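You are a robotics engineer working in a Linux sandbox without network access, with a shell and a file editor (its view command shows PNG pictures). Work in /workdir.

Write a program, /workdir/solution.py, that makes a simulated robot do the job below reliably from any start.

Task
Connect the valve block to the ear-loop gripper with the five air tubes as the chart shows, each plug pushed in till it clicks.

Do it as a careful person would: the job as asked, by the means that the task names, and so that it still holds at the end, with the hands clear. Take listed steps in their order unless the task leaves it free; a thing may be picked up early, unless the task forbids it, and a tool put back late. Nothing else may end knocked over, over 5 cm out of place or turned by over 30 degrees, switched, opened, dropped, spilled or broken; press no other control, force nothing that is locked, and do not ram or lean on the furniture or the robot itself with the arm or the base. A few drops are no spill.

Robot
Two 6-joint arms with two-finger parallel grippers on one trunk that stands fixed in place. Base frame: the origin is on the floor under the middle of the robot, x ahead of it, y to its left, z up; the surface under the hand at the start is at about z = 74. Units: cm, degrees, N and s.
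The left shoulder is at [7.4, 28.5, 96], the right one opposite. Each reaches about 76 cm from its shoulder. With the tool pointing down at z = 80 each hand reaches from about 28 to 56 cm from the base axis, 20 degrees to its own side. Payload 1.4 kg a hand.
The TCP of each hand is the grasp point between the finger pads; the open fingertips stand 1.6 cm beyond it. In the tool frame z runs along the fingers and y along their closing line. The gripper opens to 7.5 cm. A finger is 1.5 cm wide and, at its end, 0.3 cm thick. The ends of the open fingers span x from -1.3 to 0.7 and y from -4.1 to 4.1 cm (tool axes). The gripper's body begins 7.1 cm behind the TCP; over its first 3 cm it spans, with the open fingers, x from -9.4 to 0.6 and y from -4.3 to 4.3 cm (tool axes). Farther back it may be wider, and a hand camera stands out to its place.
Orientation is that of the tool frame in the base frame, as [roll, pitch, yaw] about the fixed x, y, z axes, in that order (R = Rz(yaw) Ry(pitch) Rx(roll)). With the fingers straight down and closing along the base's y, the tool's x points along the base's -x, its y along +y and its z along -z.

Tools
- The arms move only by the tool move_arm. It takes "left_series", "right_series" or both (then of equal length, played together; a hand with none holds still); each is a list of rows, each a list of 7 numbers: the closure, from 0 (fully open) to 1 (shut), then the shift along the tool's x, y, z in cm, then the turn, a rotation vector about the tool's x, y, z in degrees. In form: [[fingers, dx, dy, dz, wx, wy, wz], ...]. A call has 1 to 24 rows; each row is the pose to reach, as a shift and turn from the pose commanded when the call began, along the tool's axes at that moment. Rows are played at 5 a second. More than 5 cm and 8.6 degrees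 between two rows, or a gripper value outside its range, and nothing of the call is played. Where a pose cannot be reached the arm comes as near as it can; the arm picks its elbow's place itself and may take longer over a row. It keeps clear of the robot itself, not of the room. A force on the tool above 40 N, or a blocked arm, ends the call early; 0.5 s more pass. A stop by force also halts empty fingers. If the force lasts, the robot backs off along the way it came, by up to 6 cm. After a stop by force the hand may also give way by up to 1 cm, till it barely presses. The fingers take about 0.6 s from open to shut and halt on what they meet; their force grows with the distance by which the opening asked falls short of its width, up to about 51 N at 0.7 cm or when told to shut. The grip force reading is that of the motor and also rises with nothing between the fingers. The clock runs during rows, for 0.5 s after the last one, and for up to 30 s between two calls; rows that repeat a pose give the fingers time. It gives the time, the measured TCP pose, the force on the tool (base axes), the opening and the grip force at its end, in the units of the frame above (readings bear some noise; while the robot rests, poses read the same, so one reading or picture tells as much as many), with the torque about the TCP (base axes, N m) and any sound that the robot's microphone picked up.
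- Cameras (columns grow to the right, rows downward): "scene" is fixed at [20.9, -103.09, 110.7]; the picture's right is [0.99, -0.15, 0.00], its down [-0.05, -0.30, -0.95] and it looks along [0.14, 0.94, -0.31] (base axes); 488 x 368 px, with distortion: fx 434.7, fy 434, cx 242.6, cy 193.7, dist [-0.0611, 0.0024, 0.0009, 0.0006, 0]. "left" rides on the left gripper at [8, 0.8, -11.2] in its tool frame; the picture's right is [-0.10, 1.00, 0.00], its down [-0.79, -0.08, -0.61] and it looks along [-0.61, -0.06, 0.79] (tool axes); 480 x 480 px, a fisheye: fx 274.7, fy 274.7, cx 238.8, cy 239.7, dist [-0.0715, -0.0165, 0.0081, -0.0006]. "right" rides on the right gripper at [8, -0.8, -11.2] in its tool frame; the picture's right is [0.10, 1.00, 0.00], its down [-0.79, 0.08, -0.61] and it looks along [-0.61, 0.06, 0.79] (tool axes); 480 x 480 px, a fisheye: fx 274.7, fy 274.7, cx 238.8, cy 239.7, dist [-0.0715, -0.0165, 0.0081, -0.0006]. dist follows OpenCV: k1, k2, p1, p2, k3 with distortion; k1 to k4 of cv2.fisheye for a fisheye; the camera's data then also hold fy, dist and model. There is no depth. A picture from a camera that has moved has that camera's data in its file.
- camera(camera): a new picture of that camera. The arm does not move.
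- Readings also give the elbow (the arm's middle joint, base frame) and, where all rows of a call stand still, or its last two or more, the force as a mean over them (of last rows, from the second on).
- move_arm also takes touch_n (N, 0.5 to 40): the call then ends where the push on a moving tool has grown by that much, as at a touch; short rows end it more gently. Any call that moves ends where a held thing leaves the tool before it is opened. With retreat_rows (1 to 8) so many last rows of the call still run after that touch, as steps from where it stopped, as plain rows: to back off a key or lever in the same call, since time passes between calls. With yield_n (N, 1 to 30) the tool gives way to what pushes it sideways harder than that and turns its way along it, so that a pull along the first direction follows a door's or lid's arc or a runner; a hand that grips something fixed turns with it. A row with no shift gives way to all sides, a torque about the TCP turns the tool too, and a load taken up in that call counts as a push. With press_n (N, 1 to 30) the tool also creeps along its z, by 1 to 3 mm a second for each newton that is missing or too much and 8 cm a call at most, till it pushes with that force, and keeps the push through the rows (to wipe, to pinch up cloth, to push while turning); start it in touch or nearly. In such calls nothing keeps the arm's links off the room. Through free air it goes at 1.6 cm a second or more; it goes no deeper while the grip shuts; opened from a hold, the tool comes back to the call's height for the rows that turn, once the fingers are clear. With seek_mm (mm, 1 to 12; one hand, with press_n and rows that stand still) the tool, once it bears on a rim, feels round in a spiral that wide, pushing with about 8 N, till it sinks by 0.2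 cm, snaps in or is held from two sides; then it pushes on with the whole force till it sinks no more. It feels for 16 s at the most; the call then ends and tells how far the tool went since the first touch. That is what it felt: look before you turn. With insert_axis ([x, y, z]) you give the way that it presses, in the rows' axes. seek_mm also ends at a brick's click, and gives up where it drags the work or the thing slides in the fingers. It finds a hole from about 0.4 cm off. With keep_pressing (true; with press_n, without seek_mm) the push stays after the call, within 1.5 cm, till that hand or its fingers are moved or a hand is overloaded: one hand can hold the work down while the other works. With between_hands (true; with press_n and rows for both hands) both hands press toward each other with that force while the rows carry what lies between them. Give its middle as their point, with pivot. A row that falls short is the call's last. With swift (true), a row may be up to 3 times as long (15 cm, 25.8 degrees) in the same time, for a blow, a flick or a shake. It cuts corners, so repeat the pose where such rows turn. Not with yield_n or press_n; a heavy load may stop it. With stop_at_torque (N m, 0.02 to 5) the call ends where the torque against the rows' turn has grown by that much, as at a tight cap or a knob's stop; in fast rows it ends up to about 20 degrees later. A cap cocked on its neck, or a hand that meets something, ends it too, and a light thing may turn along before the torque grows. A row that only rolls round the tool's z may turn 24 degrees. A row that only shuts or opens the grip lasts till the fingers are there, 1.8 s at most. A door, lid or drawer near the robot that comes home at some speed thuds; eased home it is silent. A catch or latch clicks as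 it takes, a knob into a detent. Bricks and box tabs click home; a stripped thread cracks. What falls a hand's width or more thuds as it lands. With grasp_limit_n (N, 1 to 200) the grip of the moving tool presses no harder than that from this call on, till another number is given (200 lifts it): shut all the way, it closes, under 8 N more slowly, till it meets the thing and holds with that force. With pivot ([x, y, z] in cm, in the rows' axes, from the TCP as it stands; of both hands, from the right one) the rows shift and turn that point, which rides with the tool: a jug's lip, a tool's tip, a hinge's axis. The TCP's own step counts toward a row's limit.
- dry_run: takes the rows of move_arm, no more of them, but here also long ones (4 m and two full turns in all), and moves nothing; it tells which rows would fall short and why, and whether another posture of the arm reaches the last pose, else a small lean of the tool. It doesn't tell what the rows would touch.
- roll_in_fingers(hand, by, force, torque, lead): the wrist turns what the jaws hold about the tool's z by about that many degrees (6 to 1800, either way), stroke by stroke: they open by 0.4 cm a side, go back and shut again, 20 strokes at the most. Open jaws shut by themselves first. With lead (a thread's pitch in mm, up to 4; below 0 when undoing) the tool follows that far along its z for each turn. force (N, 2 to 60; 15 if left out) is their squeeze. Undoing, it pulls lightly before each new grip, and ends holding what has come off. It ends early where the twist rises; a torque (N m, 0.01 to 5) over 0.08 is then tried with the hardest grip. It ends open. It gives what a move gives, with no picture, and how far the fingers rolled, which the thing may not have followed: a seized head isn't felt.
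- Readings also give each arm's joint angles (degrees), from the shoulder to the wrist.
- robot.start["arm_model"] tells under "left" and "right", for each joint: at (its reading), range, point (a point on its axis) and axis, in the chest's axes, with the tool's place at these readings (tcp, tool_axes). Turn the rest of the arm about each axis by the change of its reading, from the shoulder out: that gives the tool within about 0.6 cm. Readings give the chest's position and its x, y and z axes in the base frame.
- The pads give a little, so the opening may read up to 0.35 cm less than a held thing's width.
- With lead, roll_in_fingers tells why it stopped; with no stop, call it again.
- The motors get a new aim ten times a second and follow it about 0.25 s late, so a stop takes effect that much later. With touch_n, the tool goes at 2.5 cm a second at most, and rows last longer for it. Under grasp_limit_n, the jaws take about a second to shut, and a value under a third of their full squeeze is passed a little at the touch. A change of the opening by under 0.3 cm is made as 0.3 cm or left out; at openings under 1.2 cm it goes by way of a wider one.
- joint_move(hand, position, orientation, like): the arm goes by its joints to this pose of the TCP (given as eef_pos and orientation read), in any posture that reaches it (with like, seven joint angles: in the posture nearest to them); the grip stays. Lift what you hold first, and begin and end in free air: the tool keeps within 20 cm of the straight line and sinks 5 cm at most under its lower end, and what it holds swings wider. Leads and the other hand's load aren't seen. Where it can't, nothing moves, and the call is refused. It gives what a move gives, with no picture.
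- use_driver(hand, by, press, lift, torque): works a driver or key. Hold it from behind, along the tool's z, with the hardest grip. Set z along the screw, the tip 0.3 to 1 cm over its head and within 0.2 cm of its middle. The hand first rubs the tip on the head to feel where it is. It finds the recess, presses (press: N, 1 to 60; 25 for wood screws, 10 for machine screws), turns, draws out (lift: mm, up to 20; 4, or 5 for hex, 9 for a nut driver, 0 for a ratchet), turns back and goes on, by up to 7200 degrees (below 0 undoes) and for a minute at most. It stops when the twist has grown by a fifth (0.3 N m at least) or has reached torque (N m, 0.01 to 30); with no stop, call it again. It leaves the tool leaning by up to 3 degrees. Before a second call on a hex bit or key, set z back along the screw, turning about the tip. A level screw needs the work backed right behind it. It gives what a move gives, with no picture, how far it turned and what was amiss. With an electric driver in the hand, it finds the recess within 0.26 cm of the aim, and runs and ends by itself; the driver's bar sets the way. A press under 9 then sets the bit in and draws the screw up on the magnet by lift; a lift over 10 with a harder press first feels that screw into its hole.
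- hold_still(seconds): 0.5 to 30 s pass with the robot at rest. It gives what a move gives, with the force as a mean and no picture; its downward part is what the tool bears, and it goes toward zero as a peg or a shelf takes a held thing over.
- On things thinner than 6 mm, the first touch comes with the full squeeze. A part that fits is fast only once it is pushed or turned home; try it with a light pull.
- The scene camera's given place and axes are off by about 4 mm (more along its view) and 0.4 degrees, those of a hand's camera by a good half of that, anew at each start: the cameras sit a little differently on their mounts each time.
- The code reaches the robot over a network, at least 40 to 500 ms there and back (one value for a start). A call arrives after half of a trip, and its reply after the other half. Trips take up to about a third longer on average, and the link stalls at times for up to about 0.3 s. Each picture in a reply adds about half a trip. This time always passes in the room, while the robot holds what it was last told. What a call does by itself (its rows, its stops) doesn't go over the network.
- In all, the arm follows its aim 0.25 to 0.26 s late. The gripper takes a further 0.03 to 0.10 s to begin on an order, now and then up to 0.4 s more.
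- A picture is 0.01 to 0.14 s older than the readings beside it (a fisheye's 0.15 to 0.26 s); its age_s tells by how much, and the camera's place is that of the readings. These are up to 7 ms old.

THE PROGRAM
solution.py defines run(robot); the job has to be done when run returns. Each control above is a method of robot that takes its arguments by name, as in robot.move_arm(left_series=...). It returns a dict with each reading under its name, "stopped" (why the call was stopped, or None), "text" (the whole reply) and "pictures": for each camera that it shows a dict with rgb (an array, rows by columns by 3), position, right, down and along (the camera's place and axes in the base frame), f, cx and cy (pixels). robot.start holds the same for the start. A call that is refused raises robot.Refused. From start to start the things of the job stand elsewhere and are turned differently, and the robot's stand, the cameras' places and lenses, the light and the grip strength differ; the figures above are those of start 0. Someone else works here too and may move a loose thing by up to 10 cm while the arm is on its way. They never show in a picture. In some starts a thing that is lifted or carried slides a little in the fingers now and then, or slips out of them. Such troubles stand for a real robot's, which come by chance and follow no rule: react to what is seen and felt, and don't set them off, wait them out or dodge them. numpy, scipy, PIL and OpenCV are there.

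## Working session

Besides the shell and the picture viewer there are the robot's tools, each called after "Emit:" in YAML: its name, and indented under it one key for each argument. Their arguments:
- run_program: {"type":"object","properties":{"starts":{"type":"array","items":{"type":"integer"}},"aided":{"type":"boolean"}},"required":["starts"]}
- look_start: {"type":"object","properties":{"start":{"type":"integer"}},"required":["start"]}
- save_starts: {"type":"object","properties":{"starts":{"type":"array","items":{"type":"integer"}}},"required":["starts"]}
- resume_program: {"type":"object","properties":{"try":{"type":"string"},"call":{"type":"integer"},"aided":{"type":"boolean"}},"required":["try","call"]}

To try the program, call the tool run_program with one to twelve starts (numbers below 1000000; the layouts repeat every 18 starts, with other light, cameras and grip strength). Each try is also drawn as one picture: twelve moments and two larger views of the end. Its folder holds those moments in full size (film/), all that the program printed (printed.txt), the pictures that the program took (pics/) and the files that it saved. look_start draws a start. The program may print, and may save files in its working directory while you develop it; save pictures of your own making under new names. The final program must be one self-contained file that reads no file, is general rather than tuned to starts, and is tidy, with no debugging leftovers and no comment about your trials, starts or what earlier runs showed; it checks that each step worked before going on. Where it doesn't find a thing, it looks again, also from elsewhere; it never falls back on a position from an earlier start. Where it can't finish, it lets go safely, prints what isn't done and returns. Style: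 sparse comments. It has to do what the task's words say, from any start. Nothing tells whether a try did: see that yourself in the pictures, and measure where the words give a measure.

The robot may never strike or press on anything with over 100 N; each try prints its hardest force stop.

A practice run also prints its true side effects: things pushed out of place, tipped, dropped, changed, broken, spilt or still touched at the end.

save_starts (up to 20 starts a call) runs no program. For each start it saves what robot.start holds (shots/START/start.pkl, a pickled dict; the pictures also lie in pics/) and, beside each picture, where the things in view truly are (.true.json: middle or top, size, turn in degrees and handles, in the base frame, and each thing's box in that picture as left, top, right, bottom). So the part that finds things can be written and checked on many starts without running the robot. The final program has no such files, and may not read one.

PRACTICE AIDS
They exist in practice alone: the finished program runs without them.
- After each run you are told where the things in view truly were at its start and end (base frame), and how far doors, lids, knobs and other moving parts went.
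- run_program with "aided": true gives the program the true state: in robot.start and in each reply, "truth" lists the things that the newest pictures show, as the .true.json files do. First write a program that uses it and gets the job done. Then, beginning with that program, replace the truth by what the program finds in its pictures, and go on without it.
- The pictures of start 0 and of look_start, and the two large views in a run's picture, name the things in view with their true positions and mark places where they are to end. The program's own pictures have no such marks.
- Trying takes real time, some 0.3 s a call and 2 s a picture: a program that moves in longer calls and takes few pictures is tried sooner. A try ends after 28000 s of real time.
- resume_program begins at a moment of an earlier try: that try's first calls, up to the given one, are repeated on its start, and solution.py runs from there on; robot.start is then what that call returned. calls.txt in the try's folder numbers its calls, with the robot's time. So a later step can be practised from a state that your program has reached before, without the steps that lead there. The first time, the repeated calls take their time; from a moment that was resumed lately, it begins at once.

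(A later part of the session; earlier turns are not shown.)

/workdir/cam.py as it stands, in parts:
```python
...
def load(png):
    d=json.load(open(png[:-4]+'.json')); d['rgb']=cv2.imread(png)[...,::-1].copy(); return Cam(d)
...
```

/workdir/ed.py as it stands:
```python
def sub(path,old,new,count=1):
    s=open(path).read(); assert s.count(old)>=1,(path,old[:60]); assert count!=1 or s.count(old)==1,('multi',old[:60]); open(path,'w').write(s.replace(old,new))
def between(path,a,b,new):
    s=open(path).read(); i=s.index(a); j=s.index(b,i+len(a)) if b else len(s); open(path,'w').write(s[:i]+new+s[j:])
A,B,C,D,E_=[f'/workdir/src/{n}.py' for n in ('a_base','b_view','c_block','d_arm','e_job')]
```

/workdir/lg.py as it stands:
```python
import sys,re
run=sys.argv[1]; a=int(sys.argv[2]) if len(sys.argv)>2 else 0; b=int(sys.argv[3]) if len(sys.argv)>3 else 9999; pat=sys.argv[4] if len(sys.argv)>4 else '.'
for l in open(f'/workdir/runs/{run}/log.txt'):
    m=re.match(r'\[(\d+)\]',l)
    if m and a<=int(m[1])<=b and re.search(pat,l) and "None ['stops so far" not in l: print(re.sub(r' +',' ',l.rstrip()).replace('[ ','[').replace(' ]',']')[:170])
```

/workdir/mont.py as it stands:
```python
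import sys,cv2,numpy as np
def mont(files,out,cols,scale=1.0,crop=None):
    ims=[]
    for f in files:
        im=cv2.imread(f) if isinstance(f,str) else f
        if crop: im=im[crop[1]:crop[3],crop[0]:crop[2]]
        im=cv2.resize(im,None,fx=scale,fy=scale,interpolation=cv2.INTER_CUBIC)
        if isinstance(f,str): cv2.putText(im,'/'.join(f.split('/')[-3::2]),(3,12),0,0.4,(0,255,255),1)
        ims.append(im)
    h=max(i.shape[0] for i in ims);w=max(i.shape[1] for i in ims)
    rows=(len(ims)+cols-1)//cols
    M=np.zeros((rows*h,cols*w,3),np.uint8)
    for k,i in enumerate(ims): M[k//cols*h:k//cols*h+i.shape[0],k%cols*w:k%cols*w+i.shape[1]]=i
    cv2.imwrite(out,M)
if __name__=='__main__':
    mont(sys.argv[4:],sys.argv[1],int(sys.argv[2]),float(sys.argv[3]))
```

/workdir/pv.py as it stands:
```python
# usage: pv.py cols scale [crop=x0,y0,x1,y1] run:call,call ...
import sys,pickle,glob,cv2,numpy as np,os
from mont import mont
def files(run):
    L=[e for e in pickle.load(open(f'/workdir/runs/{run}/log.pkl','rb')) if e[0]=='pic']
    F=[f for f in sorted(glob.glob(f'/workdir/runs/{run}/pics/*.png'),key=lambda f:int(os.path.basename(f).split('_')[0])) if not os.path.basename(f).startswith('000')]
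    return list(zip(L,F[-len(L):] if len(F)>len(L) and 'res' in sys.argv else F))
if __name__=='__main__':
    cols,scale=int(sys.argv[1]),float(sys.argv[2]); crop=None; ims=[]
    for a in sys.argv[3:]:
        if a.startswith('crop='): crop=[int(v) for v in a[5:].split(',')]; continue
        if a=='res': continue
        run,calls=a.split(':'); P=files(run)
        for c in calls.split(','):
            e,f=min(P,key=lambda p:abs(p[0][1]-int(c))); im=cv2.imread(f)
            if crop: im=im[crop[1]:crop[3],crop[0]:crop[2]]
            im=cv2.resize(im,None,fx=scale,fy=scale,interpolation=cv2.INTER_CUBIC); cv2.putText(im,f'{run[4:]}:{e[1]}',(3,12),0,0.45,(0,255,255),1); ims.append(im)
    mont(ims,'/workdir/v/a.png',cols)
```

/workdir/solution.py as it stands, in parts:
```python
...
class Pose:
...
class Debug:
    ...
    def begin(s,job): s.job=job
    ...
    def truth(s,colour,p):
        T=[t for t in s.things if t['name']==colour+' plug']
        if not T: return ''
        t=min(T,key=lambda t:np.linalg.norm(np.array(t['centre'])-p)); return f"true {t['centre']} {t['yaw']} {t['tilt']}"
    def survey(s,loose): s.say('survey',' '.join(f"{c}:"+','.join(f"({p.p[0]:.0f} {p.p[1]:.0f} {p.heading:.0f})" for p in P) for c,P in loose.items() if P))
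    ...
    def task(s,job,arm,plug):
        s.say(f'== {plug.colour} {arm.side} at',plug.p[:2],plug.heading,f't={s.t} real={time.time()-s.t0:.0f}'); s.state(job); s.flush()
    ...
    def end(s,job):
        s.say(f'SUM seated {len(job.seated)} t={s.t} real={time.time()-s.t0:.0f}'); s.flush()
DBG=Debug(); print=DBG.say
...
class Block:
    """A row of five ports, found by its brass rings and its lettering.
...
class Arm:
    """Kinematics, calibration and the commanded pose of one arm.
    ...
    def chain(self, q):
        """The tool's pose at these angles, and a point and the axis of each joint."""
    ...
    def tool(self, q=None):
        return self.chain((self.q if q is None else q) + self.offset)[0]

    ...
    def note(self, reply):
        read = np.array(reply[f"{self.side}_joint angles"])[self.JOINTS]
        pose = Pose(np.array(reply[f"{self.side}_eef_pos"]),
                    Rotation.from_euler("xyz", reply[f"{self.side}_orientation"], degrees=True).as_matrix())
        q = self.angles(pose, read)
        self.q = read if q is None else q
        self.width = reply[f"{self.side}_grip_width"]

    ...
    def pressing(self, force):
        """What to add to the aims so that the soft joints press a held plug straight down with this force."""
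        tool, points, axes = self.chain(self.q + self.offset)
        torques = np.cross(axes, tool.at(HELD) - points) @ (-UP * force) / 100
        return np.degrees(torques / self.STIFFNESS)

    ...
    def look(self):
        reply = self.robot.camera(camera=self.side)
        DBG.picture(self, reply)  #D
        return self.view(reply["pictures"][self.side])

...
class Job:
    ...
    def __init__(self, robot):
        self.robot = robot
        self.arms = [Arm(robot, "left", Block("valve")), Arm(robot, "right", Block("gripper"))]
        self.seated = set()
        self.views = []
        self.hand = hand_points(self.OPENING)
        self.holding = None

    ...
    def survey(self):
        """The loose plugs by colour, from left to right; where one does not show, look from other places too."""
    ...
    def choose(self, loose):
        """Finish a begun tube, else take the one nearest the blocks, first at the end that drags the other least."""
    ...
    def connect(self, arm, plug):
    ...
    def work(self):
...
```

View /workdir/v/a.png

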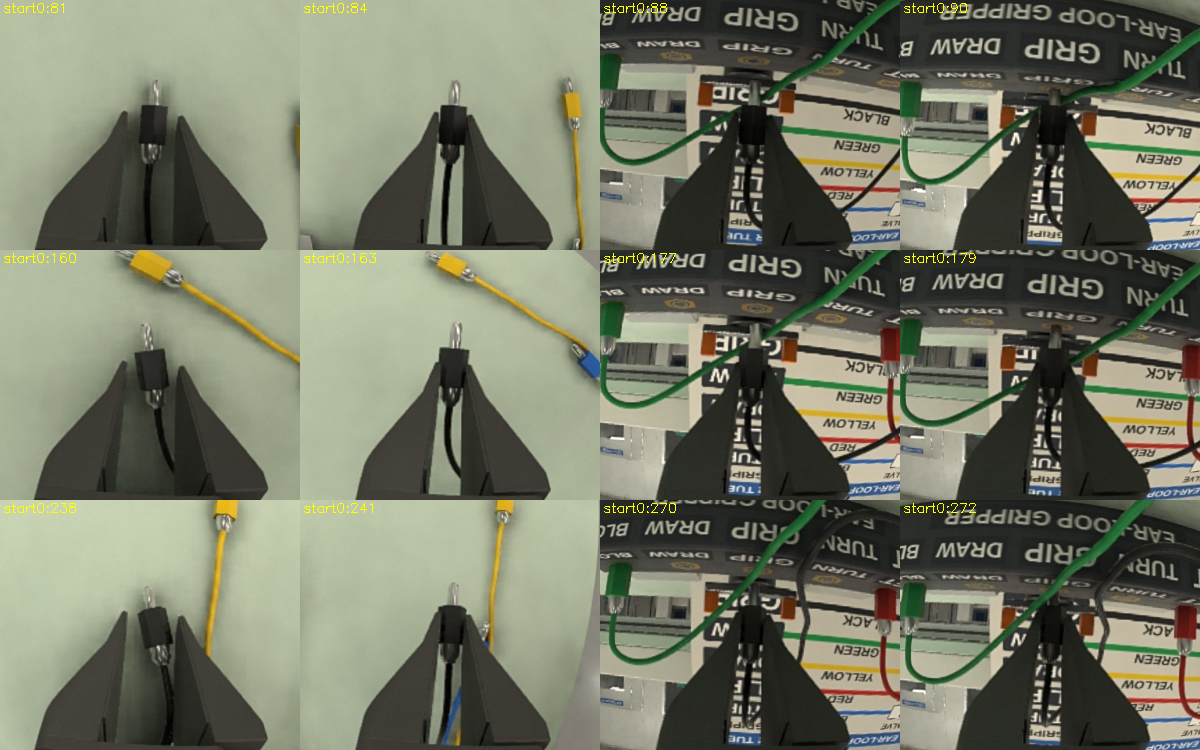

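```bash
cd /workdir && cat > mv.py <<'E'
import sys,pickle,re
run=sys.argv[1]; calls=[int(c) for c in sys.argv[2].split(',')]; side=sys.argv[3]
for e in pickle.load(open(f'/workdir/runs/{run}/log.pkl','rb')):
    if e[0]=='move' and e[1] in calls:
        print(e[1],' | '.join(l.replace(side+'_','') for l in e[2].splitlines() if (l.startswith(side) and 'elbow' not in l) or not l.startswith(('left','right','chest'))))
E
python3 mv.py 009_start0 89,91,92,93,68,145,206,207,329 right; python3 mv.py 009_start0 28,122,206,207 left; python3 lg.py 009_start2 0 9999 '==|!!|Trying|Stopped|lay|width|push|foreign [1-9]'; python3 lg.py 009_start2 195 230
```

```text
68 t: 93.8 | eef_pos: [47.99, -40.03, 79.07] | orientation: [-177.9, 52.6, -177.8] | contact_force: [7.0, -1.0, 11.8] | mean force: [6.36, -1.08, 11.25] | moment: [0.06, -0.23, 0.01] | grip_width: 1.46 | grasp_force: 50.5 | joint angles: [-17.4, 28.6, 0.0, 135.4, -35.5, 76.6, -12.1] | right joints allow a turn about the tool's z of: [140.0, -110.0] | heard: snap
89 t: 125.1 | eef_pos: [48.6, -31.56, 80.48] | orientation: [-178.5, 53.8, -178.1] | contact_force: [0.0, 0.0, 3.8] | moment: [0.05, -0.13, 0.02] | grip_width: 1.46 | grasp_force: 50.6 | joint angles: [-2.6, 24.8, 0.0, 138.5, -37.1, 87.9, -2.7] | right joints allow a turn about the tool's z of: [120.0, -120.0]
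91 t: 127.5 | eef_pos: [48.06, -31.52, 79.18] | orientation: [-178.5, 52.3, -178.1] | contact_force: [-3.1, -0.2, 18.7] | mean force: [-2.46, -0.53, 18.56] | moment: [0.06, -0.19, 0.01] | grip_width: 1.46 | grasp_force: 50.5 | joint angles: [-2.6, 26.7, 0.0, 138.9, -37.8, 87.9, -2.8] | right joints allow a turn about the tool's z of: [130.0, -120.0]
92 t: 129.2 | eef_pos: [47.77, -31.5, 78.58] | orientation: [-178.6, 51.2, -178.2] | contact_force: [0.7, -0.7, 21.8] | mean force: [1.16, 0.09, 22.04] | moment: [0.04, -0.32, -0.03] | grip_width: 1.46 | grasp_force: 51.0 | joint angles: [-2.6, 27.4, 0.0, 138.8, -37.4, 88.0, -2.8] | right joints allow a turn about the tool's z of: [130.0, -120.0]
93 t: 131.0 | eef_pos: [48.66, -31.53, 79.77] | orientation: [-178.0, 54.8, -177.6] | contact_force: [-7.0, -0.1, 9.0] | moment: [0.02, -0.03, -0.01] | grip_width: 1.46 | grasp_force: 50.6 | joint angles: [-2.5, 26.8, 0.0, 139.3, -40.8, 88.0, -2.8] | right hand out of reach, approached as far as the arm can: row 3 (row 3: the arm would meet the robot's body; short by 0.5 cm and 1.0 degrees) | right joints allow a turn about the tool's z of: [120.0, -120.0] | stops so far: 1 | stopped in row 4 (right hand): the arm was blocked; the commanded pose is now the measured one
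145 t: 210.9 | eef_pos: [48.08, -23.03, 79.04] | orientation: [-177.5, 52.4, -176.5] | contact_force: [3.4, 0.2, 14.6] | mean force: [3.07, 0.25, 14.44] | moment: [0.02, -0.26, -0.03] | grip_width: 1.42 | grasp_force: 51.0 | joint angles: [12.6, 27.9, 0.0, 137.0, -36.7, 99.7, 5.7] | right joints allow a turn about the tool's z of: [110.0, -130.0] | heard: snap | stops so far: 1
206 t: 304.3 | eef_pos: [34.14, -34.19, 99.11] | orientation: [179.8, -0.4, -178.1] | contact_force: [0.3, 0.1, -0.2] | mean force: [0.92, 0.2, -0.72] | moment: [-0.04, 0.01, 0.04] | grip_width: 2.66 | grasp_force: 0.1 | joint angles: [-7.2, 12.7, 0.0, 88.1, 79.7, 89.9, -9.0] | stops so far: 2
207 t: 305.9 | eef_pos: [34.14, -34.19, 99.12] | orientation: [179.8, -0.4, -178.1] | contact_force: [0.4, 0.1, -0.8] | mean force: [0.69, 0.22, -0.41] | moment: [-0.02, 0.0, 0.02] | grip_width: 2.66 | grasp_force: 0.1 | joint angles: [-7.2, 12.6, 0.0, 88.1, 79.7, 89.9, -9.0] | heard: snap | stops so far: 2
329 t: 492.4 | eef_pos: [47.96, -31.67, 79.35] | orientation: [-178.6, 52.0, -177.8] | contact_force: [5.3, -0.2, 11.2] | mean force: [6.63, 0.04, 11.49] | moment: [0.06, -0.25, 0.04] | grip_width: 1.46 | grasp_force: 51.1 | joint angles: [-3.0, 26.1, 0.0, 138.8, -36.9, 87.3, -3.2] | right joints allow a turn about the tool's z of: [130.0, -120.0] | heard: snap | stops so far: 3
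28 t: 36.2 | eef_pos: [47.36, -9.04, 79.29] | orientation: [-175.4, 50.9, -179.4] | contact_force: [1.5, -2.1, 15.4] | mean force: [1.58, -1.71, 16.04] | moment: [0.07, -0.23, -0.04] | grip_width: 1.46 | grasp_force: 51.0 | joint angles: [50.4, 52.1, 0.0, 83.9, 2.8, 123.4, 35.9] | left joints allow a turn about the tool's z of: [160.0, -80.0] | heard: snap
122 t: 177.2 | eef_pos: [47.85, -0.64, 79.1] | orientation: [-177.1, 51.4, 179.4] | contact_force: [-1.9, 0.6, 18.1] | mean force: [-1.17, 0.83, 18.05] | moment: [0.0, -0.21, -0.02] | grip_width: 1.46 | grasp_force: 51.0 | joint angles: [43.2, 42.5, 0.0, 104.5, -11.3, 119.4, 29.0] | left joints allow a turn about the tool's z of: [150.0, -90.0] | heard: snap | stops so far: 1
206 t: 304.3 | eef_pos: [47.85, -13.18, 79.53] | orientation: [-176.3, 51.5, -179.9] | contact_force: [0.5, -0.3, 18.5] | mean force: [0.27, -1.19, 18.01] | moment: [0.12, -0.16, 0.05] | grip_width: 1.44 | grasp_force: 50.9 | joint angles: [53.1, 60.0, 0.0, 67.8, 12.4, 125.9, 38.0] | left joints allow a turn about the tool's z of: [160.0, -80.0] | stops so far: 2
207 t: 305.9 | eef_pos: [47.69, -13.08, 78.79] | orientation: [-177.2, 50.5, 179.2] | contact_force: [0.6, -2.7, 21.6] | mean force: [1.25, -1.91, 21.4] | moment: [0.12, -0.39, 0.02] | grip_width: 1.44 | grasp_force: 51.2 | joint angles: [53.0, 60.9, 0.0, 67.0, 13.3, 125.4, 38.1] | left joints allow a turn about the tool's z of: [160.0, -80.0] | heard: snap | stops so far: 2
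[12] == red left at [43.72 30.36] 86.0 t=10.1 real=14
[19] width 1.41 [0.29 -0.06 -0.19]
[28] !! None ['heard: snap']
[28] push 15 heard: snap [-0.67 0.02 -0.76]
[35] == red right at [41.25 -31.15] 270.0 t=45.5 real=68
[37] foreign 141
[44] width 1.26 [-0.13 -0.31 -0.01]
[45] lay [27. -15.5 74.7] -90
[52] == red right at [26.86 -16.13] 260.0 t=70.7 real=110
[59] width 1.29 [0.4 -0.1 -0.22]
[73] !! None ['heard: snap']
[73] push 15 heard: snap [-0.55 0.01 -0.77]
[80] == black left at [39.87 17.31] 86.0 t=113.8 real=205
[87] width 1.44 [-0.11 0.3 -0.33]
[96] push 15 [-0.39 0.07 -0.2]
[97] !! None ['heard: snap']
[97] push 21 heard: snap [-0.66 0.2 -1.08]
[104] == black right at [40.23 -44.74] 252.0 t=151.3 real=267
[111] width 1.37 [0.22 0.08 -0.06]
[125] push 15 [-0.68 -0.06 -0.28]
[126] !! None ['heard: snap']
[126] push 21 heard: snap [-1.18 -0.16 -1.49]
[133] == blue right at [36.34 -43.73] 274.0 t=196.5 real=343
[140] width 1.44 [-0.02 0.01 -0.29]
[149] !! None ['heard: snap']
[149] push 15 heard: snap [-0.74 -0.09 -0.91]
[156] == blue left at [33.12 16.27] 102.0 t=232.0 real=411
[158] foreign 99
[165] width 1.29 [0.17 -0.01 -0.29]
[166] lay [39. 17.5 74.7] 90
[173] == blue left at [38.98 17.91] 80.0 t=255.6 real=443
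[180] width 1.41 [-0.06 0.02 -0.31]
[189] push 15 [-0.52 -0.02 -0.34]
[190] !! None ['heard: snap']
[190] push 21 heard: snap [-0.72 0.03 -1.15]
[197] == green left at [45.51 21.03] 90.0 t=293.4 real=515
[204] width 1.44 [-0.03 0.1 -0.35]
[213] push 15 [-0.43 -0.04 -0.28]
[214] push 21 [-0.83 0.11 -1.23]
[215] !! stopped in row 5 (left hand): the arm was blocked; the commanded pose is now the measured one ['stops so far: 1', 'stopped in row 5 (left hand): the arm was bloc
[215] Trying again: a move was stopped: stopped in row 5 (left hand): the arm was blocked; the commanded pose is now the measured one
[216] lay [39. 20.5 74.7] 90
[223] == green left at [38.11 19.16] 152.0 t=338.4 real=637
[230] width 1.26 [-0.26 0.21 -0.38]
[231] lay [43.5 23.5 74.7] 90
[238] == green left at [42.4 22.19] 142.0 t=360.5 real=672
[245] width 1.26 [0. 0.18 -0.22]
[246] lay [37.5 17.5 74.7] 90
[253] == green left at [37.25 17.5] 138.0 t=382.5 real=716
[260] width 1.29 [-0.14 0.26 -0.39]
[261] lay [42. 22. 74.7] 90
[268] == green left at [41.37 20.97] 132.0 t=404.8 real=746
[275] width 1.26 [0.04 0.04 -0.38]
[276] lay [45. 26.5 74.7] 90
[283] == green left at [44.24 25.36] 138.0 t=426.7 real=781
[290] width 1.26 [0.03 0.26 -0.37]
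[291] lay [37.5 25. 74.7] 90
[298] == green left at [37.09 24.23] 150.0 t=449.2 real=817
[305] width 1.26 [-0.12 0.25 -0.39]
[306] lay [39. 31. 74.7] 90
[313] == green left at [38.55 29.81] 144.0 t=471.2 real=853
[320] width 1.26 [-0.07 0.33 -0.38]
[322] Trying again: no clear way for the left hand
[322] Stopped: the left arm does not reach [40.1 26.4 84.8]
[197] survey yellow:(32 24 92),(31 -33 268) green:(45 -36 274),(46 21 90)
[197] == green left at [45.51 21.03] 90.0 t=293.4 real=515
[199] see [([45.56, 20.87], 90, 1.0, [2.8, -0.04])] true [45.4, 21.1, 74.7] 2.0 90
[199] foreign 0
[201] see [([45.47, 20.8], 90, 1.0, [-0.19, 0.15])] true [45.4, 21.1, 74.7] 2.0 90
[201] glide 1.5 [-0.22 0.13 -0.09] [-0.13 0.54 0.26]
[203] see [([45.42, 20.78], 90, 1.0, [-0.12, 0.03])] true [45.4, 21.1, 74.7] 2.0 90
[203] glide -0.5 [-0.07 0.09 0.15] [0.77 0.03 -0.28]
[204] width 1.44 [-0.03 0.1 -0.35]
[206] held -0.07499999999999973
[208] tip [-0.97 0.53 4.7] held -0.07 w 1.44 marks 14 tilt [0.96 0.5 -0.23] true [53.4, 1.8, 84.9] 30.0 1
[210] tip [-0.01 -0.09 0.82] held -0.12 w 1.44 marks 16 tilt [0.66 -0.32 -0.07] true [54.3, 1.2, 81.0] 30.0 1
[212] tip [0.24 -0. -0.5] held -0.07 w 1.44 marks 15 tilt [-0.74 0.07 0.06] true [54.5, 1.3, 79.7] 30.0 1
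[213] push 15 [-0.43 -0.04 -0.28]
[214] push 21 [-0.83 0.11 -1.23]
[215] !! stopped in row 5 (left hand): the arm was blocked; the commanded pose is now the measured one ['stops so far: 1', 'stopped in row 5 (left hand): the arm was bloc
[215] Trying again: a move was stopped: stopped in row 5 (left hand): the arm was blocked; the commanded pose is now the measured one
[216] miss left [0.22 -0.07 -2.91] [0.63 -5.2 2.49 -1.25 2.11 0.01]
[216] lay [39. 20.5 74.7] 90
[217] miss left [-0.58 0.76 1.24] [0.27 1.79 0.22 -3.56 -0.12 0.19]
[220] miss left [0.2 0.12 0.81] [0.35 0.32 -0.4 -0.87 -0.52 0.96]
[221] miss left [0.26 0.07 0.96] [-0.17 -1.36 3.62 -2.41 -0.62 0.86]
[223] survey yellow:(31 -34 268),(32 24 92) green:(38 19 152),(45 -34 276)
[223] == green left at [38.11 19.16] 152.0 t=338.4 real=637
[225] see [([37.66, 19.12], 148, 0.98, [2.95, -0.37])] true [37.6, 19.1, 75.0] -33.0 70
[227] see [([37.65, 19.02], 148, 0.97, [-0.16, -0.14])] true [37.6, 19.1, 75.0] -33.0 70
[227] glide 1.5 [-0.59 0.43 -0.32] [0.79 1. -0.22]
[229] see [([37.73, 18.98], 148, 1.0, [-0.58, 0.0])] true [37.6, 19.1, 75.0] -40.0 72
[229] glide -0.5 [-0.07 0.06 0.08] [-0.23 0.1 0.2]
[230] width 1.26 [-0.26 0.21 -0.38]
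```

View /workdir/runs/009_start2/film.png

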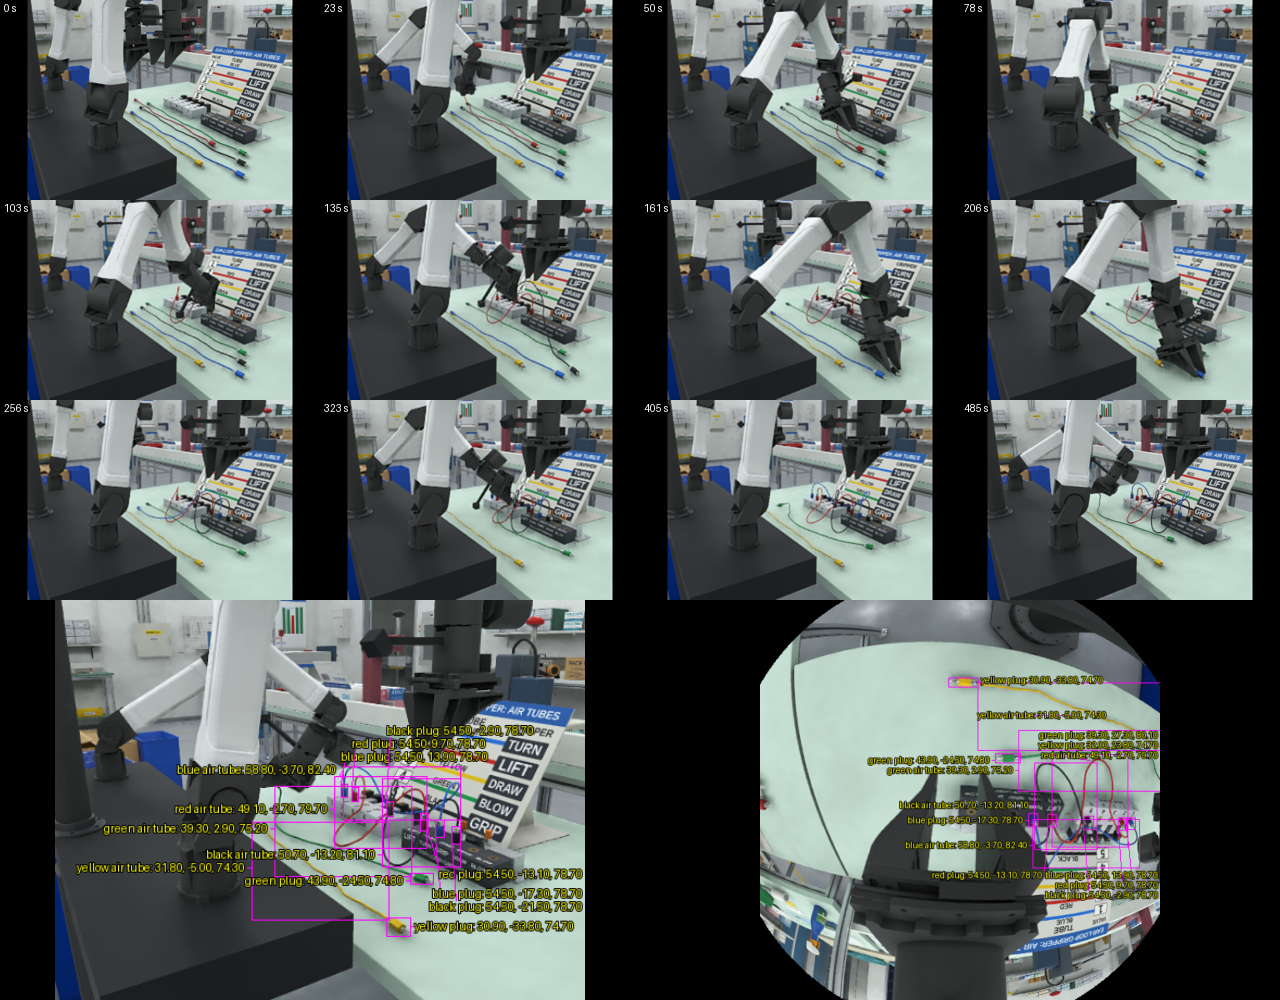

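```bash
cd /workdir && python3 mv.py 009_start2 96,97,189,190,213,214,215,216 left; python3 mv.py 009_start2 125,126,149 right;python3 mv.py 009_start0 182,275 right; python3 pv.py 4 0.8 crop=40,40,440,400 009_start2:210,212,222,225,237,240,252,255
```

```text
96 t: 141.1 | eef_pos: [53.06, -3.11, 79.69] | orientation: [-179.8, 52.8, 179.6] | contact_force: [-0.5, 1.4, 17.6] | mean force: [-0.32, 0.06, 17.42] | moment: [0.04, -0.18, 0.08] | grip_width: 1.44 | grasp_force: 56.9 | joint angles: [42.1, 52.0, 0.0, 84.8, -1.5, 121.8, 28.2] | left joints allow a turn about the tool's z of: [150.0, -90.0]
97 t: 142.9 | eef_pos: [52.79, -2.99, 78.81] | orientation: [179.0, 52.0, 178.4] | contact_force: [1.4, -1.0, 23.4] | mean force: [1.19, -1.31, 22.47] | moment: [0.07, -0.36, -0.03] | grip_width: 1.44 | grasp_force: 56.8 | joint angles: [42.2, 53.0, 0.0, 84.6, -1.2, 121.7, 28.1] | left joints allow a turn about the tool's z of: [150.0, -90.0] | heard: snap
189 t: 283.3 | eef_pos: [52.97, 13.83, 79.41] | orientation: [179.8, 52.4, 179.6] | contact_force: [-0.7, 0.3, 17.9] | mean force: [-0.56, 0.26, 18.33] | moment: [-0.06, -0.17, -0.05] | grip_width: 1.44 | grasp_force: 57.3 | joint angles: [23.9, 37.1, 0.0, 116.4, -23.5, 108.6, 14.8] | left joints allow a turn about the tool's z of: [140.0, -100.0]
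190 t: 285.0 | eef_pos: [52.77, 13.88, 78.6] | orientation: [179.3, 51.7, 179.0] | contact_force: [4.0, -1.9, 20.5] | mean force: [3.33, -1.41, 20.56] | moment: [0.02, -0.33, 0.01] | grip_width: 1.44 | grasp_force: 57.3 | joint angles: [23.9, 38.2, 0.0, 116.4, -23.8, 108.4, 14.7] | left joints allow a turn about the tool's z of: [140.0, -100.0] | heard: snap
213 t: 321.1 | eef_pos: [53.04, 1.14, 79.46] | orientation: [-179.4, 52.5, -179.9] | contact_force: [-0.1, 0.6, 18.8] | mean force: [-1.04, 0.61, 17.97] | moment: [-0.14, -0.11, -0.04] | grip_width: 1.44 | grasp_force: 56.5 | joint angles: [38.2, 47.3, 0.0, 95.0, -8.2, 118.9, 25.5] | left joints allow a turn about the tool's z of: [150.0, -90.0]
214 t: 322.9 | eef_pos: [52.64, 1.28, 78.52] | orientation: [179.6, 51.5, 179.2] | contact_force: [0.6, 0.2, 22.5] | mean force: [0.17, 0.26, 22.7] | moment: [-0.18, -0.28, 0.01] | grip_width: 1.44 | grasp_force: 57.2 | joint angles: [38.3, 48.1, 0.0, 95.2, -8.1, 118.8, 25.6] | left joints allow a turn about the tool's z of: [150.0, -90.0]
215 t: 325.1 | eef_pos: [53.39, 1.01, 79.91] | orientation: [-176.2, 55.1, -176.2] | contact_force: [-8.7, 4.9, 9.0] | mean force: [2.74, -1.52, 27.51] | moment: [-0.12, 0.06, 0.02] | grip_width: 1.44 | grasp_force: 57.5 | joint angles: [38.3, 46.9, 0.0, 96.7, -12.2, 120.0, 26.3] | left joints allow a turn about the tool's z of: [140.0, -90.0] | stops so far: 1 | stopped in row 5 (left hand): the arm was blocked; the commanded pose is now the measured one
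216 t: 326.2 | eef_pos: [53.59, 0.96, 81.02] | orientation: [-177.9, 51.9, -178.5] | contact_force: [8.5, -4.5, -8.2] | moment: [-0.07, -0.25, -0.07] | grip_width: 1.44 | grasp_force: 56.7 | joint angles: [37.6, 46.1, 0.0, 92.6, -4.4, 117.9, 26.2] | left joints allow a turn about the tool's z of: [140.0, -90.0] | stops so far: 1
125 t: 186.2 | eef_pos: [52.74, -21.49, 79.79] | orientation: [-179.9, 52.1, -179.6] | contact_force: [-4.2, -0.4, 21.1] | mean force: [-4.02, -0.52, 20.44] | moment: [0.02, -0.32, 0.03] | grip_width: 1.26 | grasp_force: 57.1 | joint angles: [13.1, 32.7, 0.0, 123.9, -28.0, 100.1, 7.9] | right joints allow a turn about the tool's z of: [110.0, -130.0]
126 t: 188.0 | eef_pos: [52.24, -21.59, 78.58] | orientation: [-179.5, 50.6, -179.2] | contact_force: [-0.3, 1.6, 21.0] | mean force: [-0.34, 0.62, 22.14] | moment: [0.08, -0.58, 0.0] | grip_width: 1.26 | grasp_force: 56.8 | joint angles: [13.1, 34.2, 0.0, 124.1, -28.2, 100.0, 7.9] | right joints allow a turn about the tool's z of: [110.0, -130.0] | heard: snap
149 t: 223.9 | eef_pos: [53.0, -17.34, 78.99] | orientation: [-180.0, 51.6, -179.6] | contact_force: [1.9, 1.5, 14.9] | mean force: [2.21, 1.04, 14.77] | moment: [-0.02, -0.23, -0.03] | grip_width: 1.44 | grasp_force: 57.1 | joint angles: [19.0, 36.1, 0.0, 119.5, -25.7, 104.5, 11.8] | right joints allow a turn about the tool's z of: [110.0, -130.0] | heard: snap
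182 t: 263.0 | eef_pos: [49.12, -31.58, 80.82] | orientation: [-177.8, 56.3, -177.0] | contact_force: [-6.1, -1.5, 9.8] | moment: [-0.02, 0.04, 0.02] | grip_width: 1.26 | grasp_force: 51.6 | joint angles: [-2.7, 25.4, 0.0, 139.2, -40.9, 87.5, -3.1] | right hand out of reach, approached as far as the arm can: row 3 (row 3: the arm would meet the robot's body; short by 1.7 cm and 3.0 degrees) | right joints allow a turn about the tool's z of: [120.0, -110.0] | stops so far: 2 | stopped in row 4 (right hand): the arm was blocked; the commanded pose is now the measured one
275 t: 411.9 | eef_pos: [48.1, -31.6, 80.12] | orientation: [-177.7, 55.7, -177.2] | contact_force: [-4.7, 0.5, 9.7] | moment: [-0.04, 0.09, 0.04] | grip_width: 1.25 | grasp_force: 51.1 | joint angles: [-2.7, 25.6, 0.0, 141.3, -42.6, 87.8, -3.1] | right hand out of reach, approached as far as the arm can: row 2 (row 2: the arm would meet the robot's body; short by 0.7 cm and 1.0 degrees) | right joints allow a turn about the tool's z of: [120.0, -110.0] | stops so far: 3 | stopped in row 3 (right hand): the arm was blocked; the commanded pose is now the measured one
```

View /workdir/v/a.png

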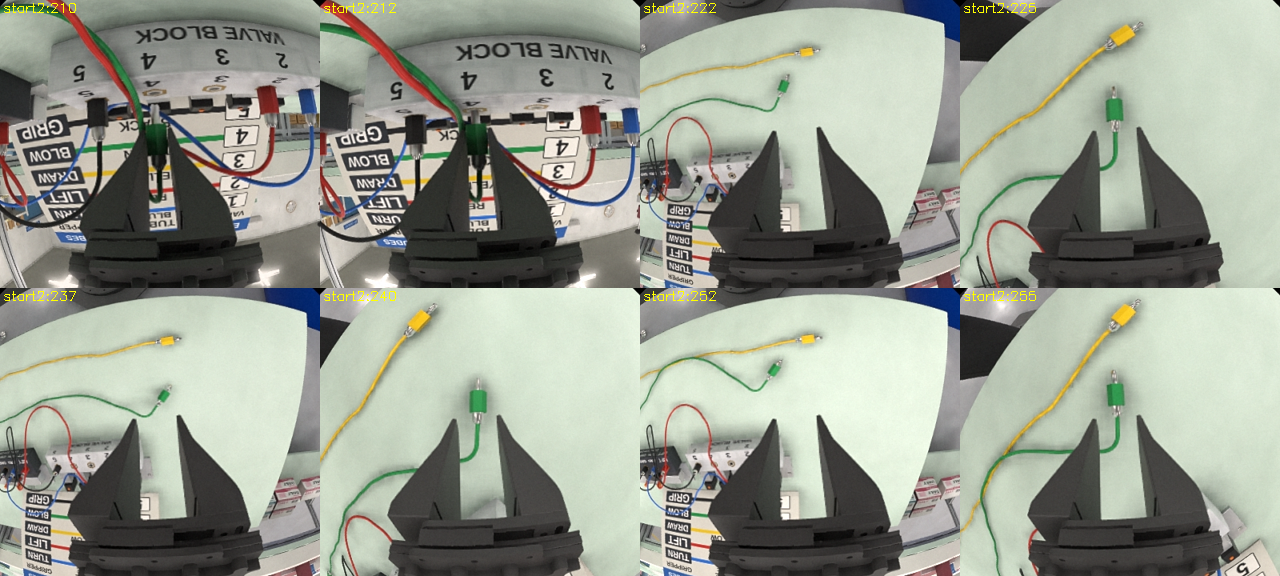

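```bash
cd /workdir && cat > res.py <<'E'
# usage: res.py RUN CALL [extra.py]  -> solution.py that restores the job's state of that call
import sys,pickle,base64,subprocess
run,call=sys.argv[1],int(sys.argv[2])
L=pickle.load(open(f'/workdir/runs/{run}/log.pkl','rb'))
S=[e for e in L if e[0]=='state' and e[1]<=call][-1]; print('state of call',S[1])
qs={}
for e in L:
    if e[0]=='move' and e[1]<=call: txt=e[2]
code=f'''
def restore(robot):
    d=pickle.loads(base64.b64decode({base64.b64encode(S[2])!r}))
    job=Job.__new__(Job); job.robot=robot; job.arms=[]
    for side,kind,s in zip(("left","right"),("valve","gripper"),d["arms"]):
        a=Arm.__new__(Arm); a.robot,a.side,a.block,a.sign=robot,side,Block(kind),1 if side=="left" else -1
        for k,v in s.items():
            if k not in ("home","mount","block"): setattr(a,k,v)
        a.home,a.mount,a.block.pose=Pose(*s["home"]),Pose(*s["mount"]),Pose(*s["block"]); a.sightings=[]
        r={{}}
        for l in {txt!r}.splitlines():
            if l.startswith(side+"_") and ": " in l:
                k,v=l.split(": ",1)
                try: r[k]=eval(v)
                except Exception: pass
        a.note(r); job.arms.append(a)
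    arms=job.arms
    job.reset(); job.arms=arms; job.seated=d["seated"]; DBG.calls={call}
    job.prepare=lambda:None
    return job
def run(robot):
    job=restore(robot); DBG.begin(job)
    try: body(job)
    except Trouble as t: print("Stopped:",t)
    finally: DBG.end(job)
def body(job): job.work()
'''
open('/workdir/_res.py','w').write(code)
subprocess.run(['python3','/workdir/build.py','_res.py']+sys.argv[3:],cwd='/workdir')
E
python3 - <<'E'
from ed import *
sub(E_,'''        self.seated = set()
        self.views = []
''','''        self.reset()  #D

    def reset(self):  #D
        self.seated = set()
        self.views = []
''')
E
cat > x1.py <<'E'
def truthof(job,arm,colour):
    v=arm.look(); r=DBG.last
    print('   T',DBG.truth(colour,v.tool.p),r[arm.side+'_contact_force'],'gap',arm.aim-arm.q,'tcp gap',arm.chain(arm.aim)[0].p-arm.chain(arm.q)[0].p)
_play=play
def play(robot,plans,pace=1.0,hold=0):
    h=_play(robot,plans,pace,hold)
    if pace==0.5 and hold==2:
        arm=list(plans)[0]; truthof(DBG.job,arm,DBG.job.holding[1].colour)
        if 'snap' not in h and getattr(DBG,'n',0)==1:
            home=arm.aim-arm.pressing(21)
            for f in (22,23,24,25,26):
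                h=_play(robot,{arm:[home+arm.pressing(f)]},0.5,5); print('f',f,h); truthof(DBG.job,arm,DBG.job.holding[1].colour)
                if f==22: robot.camera(camera='scene')
                if 'snap' in h: break
        DBG.n=getattr(DBG,'n',0)+1
    return h
def body(job):
    loose=job.survey(); arm,plug=job.choose(loose); DBG.task(job,arm,plug); job.connect(arm,plug)
E
python3 res.py 009_start2 197 x1.py; sed -n 195,200p runs/009_start2/calls.txt | cut -c1-150
```

```text
61227 6434
state of call 197
195 293.4 s move_arm
196 293.6 s camera
197 294.1 s camera
198 297.7 s move_arm
199 297.9 s camera
200 300.4 s move_arm
```

Emit:
resume_program:
  try: "009_start2"
  call: 197
  aided: true

```text
start 2: the program ran to its end; ended at 336 s after 30 calls; force stops 0; side effects: none; picture: runs/010_start2/film.png
truly, at the start (base frame, cm): blue air tube middle [34.8, -15.1, 74.3]; blue plug middle [33.5, 13.7, 74.7], turned 3.0 degrees; blue plug middle [36.1, -43.9, 74.7], turned 3.0 degrees; red air tube middle [42.9, 1.6, 74.3]; red plug middle [43.4, 30.4, 74.7], turned -2.0 degrees; red plug middle [42.1, -27.1, 74.7], turned -8.0 degrees; yellow air tube middle [31.5, -5.1, 74.3]; yellow plug middle [32.1, 23.7, 74.7], turned -1.0 degrees; yellow plug middle [30.9, -33.9, 74.7], turned -1.0 degrees; green air tube middle [45.8, -7.7, 74.3]; green plug middle [45.9, 21.1, 74.7], turned 0.0 degrees; green plug middle [45.7, -36.5, 74.7], turned 0.0 degrees; black air tube middle [40.3, -11.4, 74.3]; black plug middle [39.9, 17.4, 74.7], turned 1.0 degrees; black plug middle [41.0, -40.2, 74.7], turned 2.0 degrees
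truly, at the end (base frame, cm): blue air tube middle [58.6, -3.5, 82.5]; blue plug middle [54.5, 13.9, 78.7], turned 30.0 degrees; blue plug middle [54.5, -17.3, 78.7], turned -150.0 degrees; red air tube middle [50.6, -3.7, 79.8]; red plug middle [54.5, 9.7, 78.7], turned 29.0 degrees; red plug middle [54.5, -13.1, 78.7], turned 179.0 degrees; yellow air tube middle [31.8, -5.0, 74.3]; yellow plug middle [32.0, 23.8, 74.7], turned 4.0 degrees; yellow plug middle [30.9, -33.8, 74.7], turned -1.0 degrees; green air tube middle [47.0, -12.0, 76.5]; green plug middle [54.5, 1.3, 78.9], turned 30.0 degrees; green plug middle [46.2, -37.5, 74.8], turned 13.0 degrees; black air tube middle [50.7, -13.1, 81.1]; black plug middle [54.5, -2.9, 78.7], turned 29.0 degrees; black plug middle [54.5, -21.5, 78.7], turned -179.0 degrees; tube chart middle [76.7, -3.3, 87.3], turned -93.0 degrees
[226] SUM seated 7 t=335.9 real=599
```

```bash
cd /workdir && python3 lg.py 010_start2 0 9999; ls runs/010_start2/pics
```

```text
[199] survey yellow:(32 24 92),(31 -34 270) green:(46 -36 272),(45 21 90)
[199] == green left at [45.37 21.08] 90.0 t=0 real=465
[201] see [([45.57, 20.93], 90, 1.0, [2.82, 0.11])] true [45.4, 21.1, 74.7] 2.0 90
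[201] foreign 0
[203] see [([45.44, 20.8], 90, 1.0, [-0.27, 0.11])] true [45.4, 21.1, 74.7] 2.0 90
[203] glide 1.5 [-0.21 0.14 -0.19] [0.08 0.53 0.16]
[205] see [([45.47, 20.73], 90, 1.0, [-0.05, -0.06])] true [45.4, 21.1, 74.7] 2.0 90
[205] glide -0.5 [0.07 -0.03 0.17] [0.17 -0.29 -0.01]
[206] width 1.44 [-0.01 0.1 -0.36]
[208] held 0.025000000000000355
[210] tip [-0.93 0.56 4.7] held 0.03 w 1.44 marks 15 tilt [0.95 0.77 -0.35] true [53.4, 1.8, 84.9] 30.0 2
[212] tip [-0. -0.13 0.85] held -0.02 w 1.44 marks 16 tilt [0.62 -0.48 -0.23] true [54.3, 1.1, 81.1] 30.0 1
[214] tip [0.26 -0. -0.53] held 0.03 w 1.44 marks 15 tilt [-0.94 0.22 0.44] true [54.5, 1.3, 79.7] 30.0 1
[216] T true [54.5, 1.3, 79.0] 30.0 2 [-1.1, 1.0, 18.0] gap [0.06 7.11 4.38 14.15 -4.07 -0.71] tcp gap [-9.18 5.8 -10.6]
[216] push 15 [-0.46 0.02 -0.35]
[218] T true [54.5, 1.3, 78.9] 30.0 2 [1.2, -0.2, 22.6] gap [0.01 9.07 5.87 19.56 -5.94 -0.63] tcp gap [-13.02 8.21 -12.53]
[219] f 22
[220] T true [54.5, 1.3, 78.9] 30.0 2 [-0.5, 0.3, 23.9] gap [-0.01 9.34 5.95 21.04 -6.33 -0.65] tcp gap [-13.74 8.67 -12.75]
[221] !! None ['heard: snap']
[221] f 23 heard: snap
[222] T true [54.5, 1.3, 78.8] 30.0 2 [2.0, -0.4, 24.1] gap [0.02 9.79 6.07 22.3 -6.56 -0.62] tcp gap [-14.47 9.13 -13.06]
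[222] push 21 heard: snap [-0.86 0.19 -1.43]
[224] tip [0.27 -0. -1.35] held 0.03 w 1.41 marks 13 tilt [-0.71 -0.06 0.31] true [54.5, 1.3, 78.9] 30.0 1
[226] SUM seated 7 t=335.9 real=599
231_right.json
231_right.png
232_left.json
232_left.png
233_right.json
233_right.png
235_left.json
235_left.png
237_left.json
237_left.png
239_left.json
239_left.png
243_left.json
243_left.png
245_left.json
245_left.png
247_left.json
247_left.png
249_left.json
249_left.png
251_left.json
251_left.png
254_left.json
254_left.png
256_left.json
256_left.png
257_scene.json
257_scene.png
259_left.json
259_left.png
261_left.json
261_left.png
```

```bash
cd /workdir && python3 - <<'E'
import cv2
from mont import mont
ims=[]
for n in ('249_left','251_left','256_left','261_left'):
    im=cv2.imread(f'runs/010_start2/pics/{n}.png')[120:270,165:315]; ims.append(cv2.resize(im,None,fx=3,fy=3,interpolation=cv2.INTER_CUBIC))
im=cv2.imread('runs/010_start2/pics/257_scene.png')[130:280,230:380]; ims.append(cv2.resize(im,None,fx=3,fy=3,interpolation=cv2.INTER_CUBIC))
mont(ims,'v/a.png',3)
E
```

```text
(no output)
```

View /workdir/v/a.png

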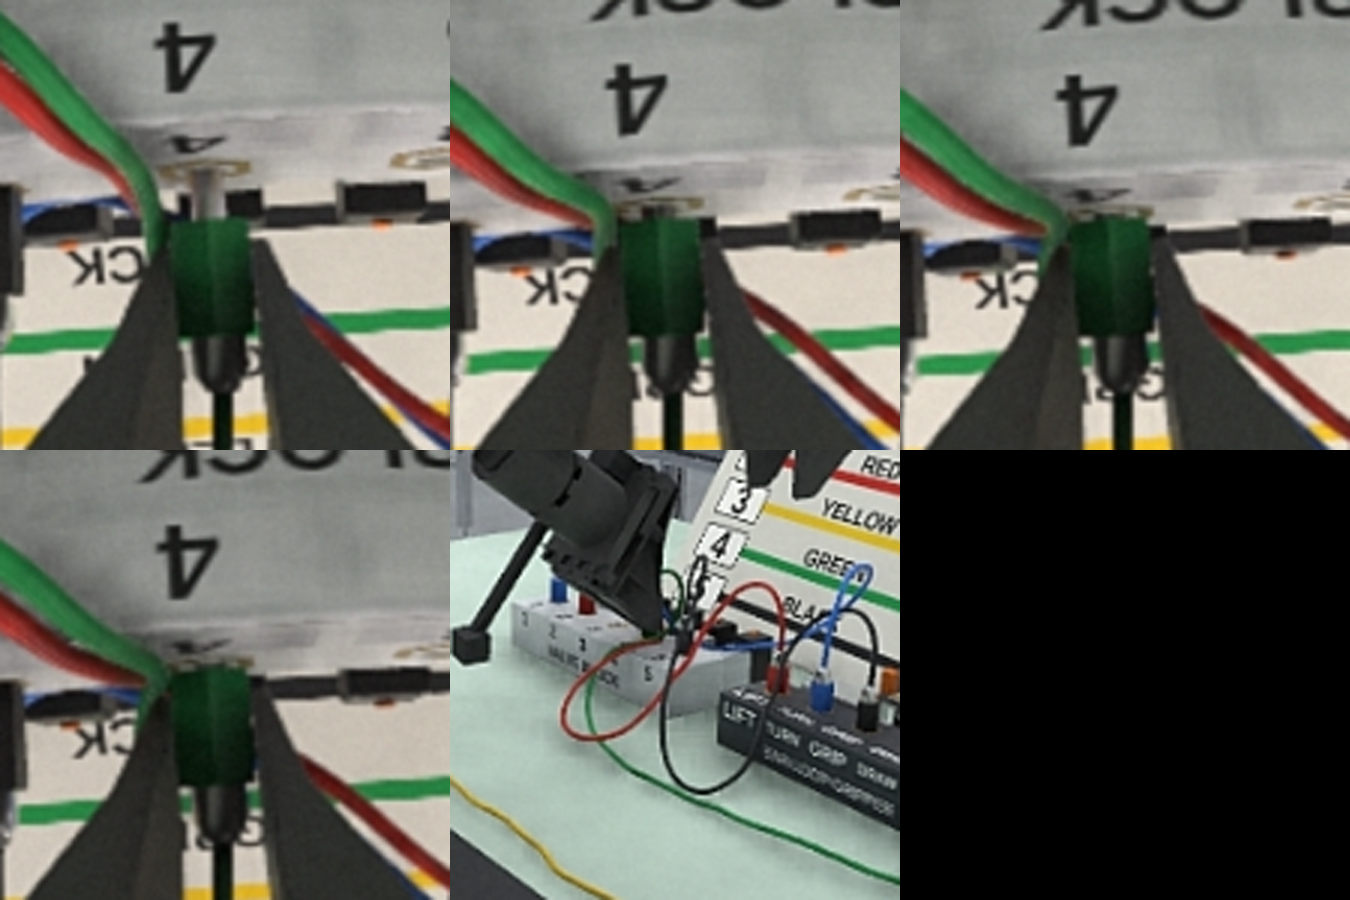

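```bash
cd /workdir && cat t5.py | head -40; ls shots/0 shots/0/pics; python3 -c "
import pickle
b=pickle.load(open('blk1.pkl','rb')); print(type(b), list(b)[:3] if hasattr(b,'__iter__') else b)
"
```

```text
import pickle,time,glob
from solution import *
from builtins import print
import cam
class R: start=pickle.load(open('shots/0/start.pkl','rb'))
t=time.time(); J=Job(R); print(time.time()-t)
for arm,f in zip(J.arms,('005_left','006_right')):
    c=cam.load(f'runs/004_start0/pics/{f}.png'); v=View(c.d,Pose(c.p,c.R)); t=time.time(); p=arm.block.search(v); print(p.p,p.yaw,arm.block.quality,time.time()-t)
    arm.block.pose=Pose(np.r_[p.p[:2],BLOCK_TOP],turn(UP*p.yaw))
    for pose in (J.perch(arm),Pose(arm.block.pose.at([0,0,2]),port_turn(0))):
        t=time.time(); print(arm.reach(pose),J.clearance(pose),time.time()-t)
    t=time.time(); print(len(arm.steps(J.route(arm,J.perch(arm)),1)),time.time()-t)
import json
for s in range(18):
    T={}
    for c in ('scene','left','right'):
        for t in json.load(open(f'shots/{s}/pics/000_{c}.true.json'))['things']:
            if 'plug' in t['name']: T[tuple(t['centre'])]=t
    for a in J.arms: a.block.pose=None
    out=''
    for p,t in T.items():
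        arm=J.arms[p[1]<-10]; y=(t['yaw']+90)%180-90; pl=Plug('x',np.array(p),y+90*arm.sign,1,None)
        g=J.port_grasp(arm,pl)
        if g is None: t0=time.time(); out+=f" {t['name'][:3]}{p[:2]}->{J.any_grasp(arm,pl)} {time.time()-t0:.1f}s"
    print(s,out)
shots/0:
pics
start.pkl

shots/0/pics:
000_left.json
000_left.png
000_left.true.json
000_right.json
000_right.png
000_right.true.json
000_scene.json
000_scene.png
000_scene.true.json
<class 'dict'> ['valve', 'gripper']
```

```bash
cd /workdir && python3 - <<'E'
import json,pickle,numpy as np
for s in range(18):
    T={}
    for c in ('scene','left','right'):
        for t in json.load(open(f'shots/{s}/pics/000_{c}.true.json'))['things']:
            T[(t['name'],tuple(t['centre']))]=t
    ch=[t for (n,c),t in T.items() if 'chart' in n]
    pl=sorted([(n[:3] if n[:3]!='bla' else 'K',c) for (n,c) in T if 'plug' in n],key=lambda a:(a[0],-a[1][1]))
    st=pickle.load(open(f'shots/{s}/start.pkl','rb'))
    print(s,'chart',ch and (ch[0]['centre'][:2],ch[0]['yaw']),' '.join(f"{n[0]}({c[0]:.0f},{c[1]:.0f})" for n,c in pl))
E
```

```text
0 chart [] K(40,3) K(39,-54) b(31,18) b(29,-40) g(42,9) g(41,-48) r(41,22) r(35,-36) y(25,4) y(29,-54)
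1 chart ([67.8, -6.3], -94.0) K(29,8) K(33,-49) b(24,14) b(24,-44) g(39,23) g(34,-34) r(32,16) r(29,-42) y(24,24) y(30,-34)
2 chart [] K(40,17) K(41,-40) b(34,14) b(36,-44) g(46,21) g(46,-36) r(43,30) r(42,-27) y(32,24) y(31,-34)
3 chart [] K(43,32) K(39,-25) b(34,27) b(35,-31) g(42,26) g(44,-31) r(41,19) r(42,-39) y(29,28) y(29,-30)
4 chart ([73.2, -22.4], -97.0) K(31,15) K(33,-42) b(28,9) b(32,-48) g(44,17) g(42,-40) r(35,22) r(35,-36) y(22,12) y(26,-46)
5 chart [] K(42,33) K(43,-24) b(33,36) b(27,-21) g(46,26) g(41,-32) r(37,22) r(36,-36) y(25,22) y(26,-36)
6 chart [] K(38,18) K(39,-40) b(38,32) b(34,-24) g(46,27) g(47,-31) r(42,26) r(42,-32) y(36,38) y(36,-18)
7 chart ([71.2, -15.7], -93.0) K(40,25) K(31,-32) b(30,8) b(34,-50) g(47,16) g(41,-40) r(44,23) r(43,-35) y(24,23) y(25,-34)
8 chart [] K(40,25) K(32,-32) b(31,35) b(30,-22) g(47,25) g(42,-32) r(42,16) r(51,-41) y(28,25) y(27,-33)
9 chart ([65.5, -11.6], -92.0) K(34,7) K(33,-51) b(28,25) b(23,-33) g(39,20) g(36,-38) r(33,19) r(32,-39) y(18,16) y(20,-41)
10 chart [] K(38,23) K(33,-33) b(29,14) b(29,-44) g(29,32) g(40,-24) r(42,27) r(37,-30) y(25,12) y(32,-45)
11 chart ([66.1, 0.1], -84.0) K(28,15) K(33,-42) b(24,22) b(24,-36) g(37,27) g(36,-29) r(34,9) r(41,-45) y(18,28) y(20,-29)
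12 chart ([68.2, 0.1], -100.0) K(22,15) K(36,-40) b(24,24) b(23,-34) g(32,30) g(36,-27) r(28,34) r(31,-23) y(20,31) y(17,-27)
13 chart [] K(30,25) K(35,-33) b(22,35) b(32,-21) g(39,23) g(43,-35) r(38,32) r(37,-25) y(26,24) y(27,-34)
14 chart [] K(31,25) K(32,-32) b(40,36) b(34,-18) g(32,33) g(42,-23) r(37,23) r(37,-33) y(24,26) y(22,-31)
15 chart [] K(38,8) K(48,-47) b(33,8) b(36,-49) g(44,14) g(50,-42) r(48,22) r(40,-35) y(30,15) y(29,-42)
16 chart ([65.6, -16.3], -88.0) K(27,7) K(25,-50) b(24,18) b(21,-38) g(38,17) g(38,-41) r(32,9) r(32,-49) y(19,0) y(29,-56)
17 chart [] K(41,30) K(40,-28) b(36,19) b(30,-38) g(47,21) g(48,-37) r(39,37) r(38,-21) y(31,12) y(36,-40)
```

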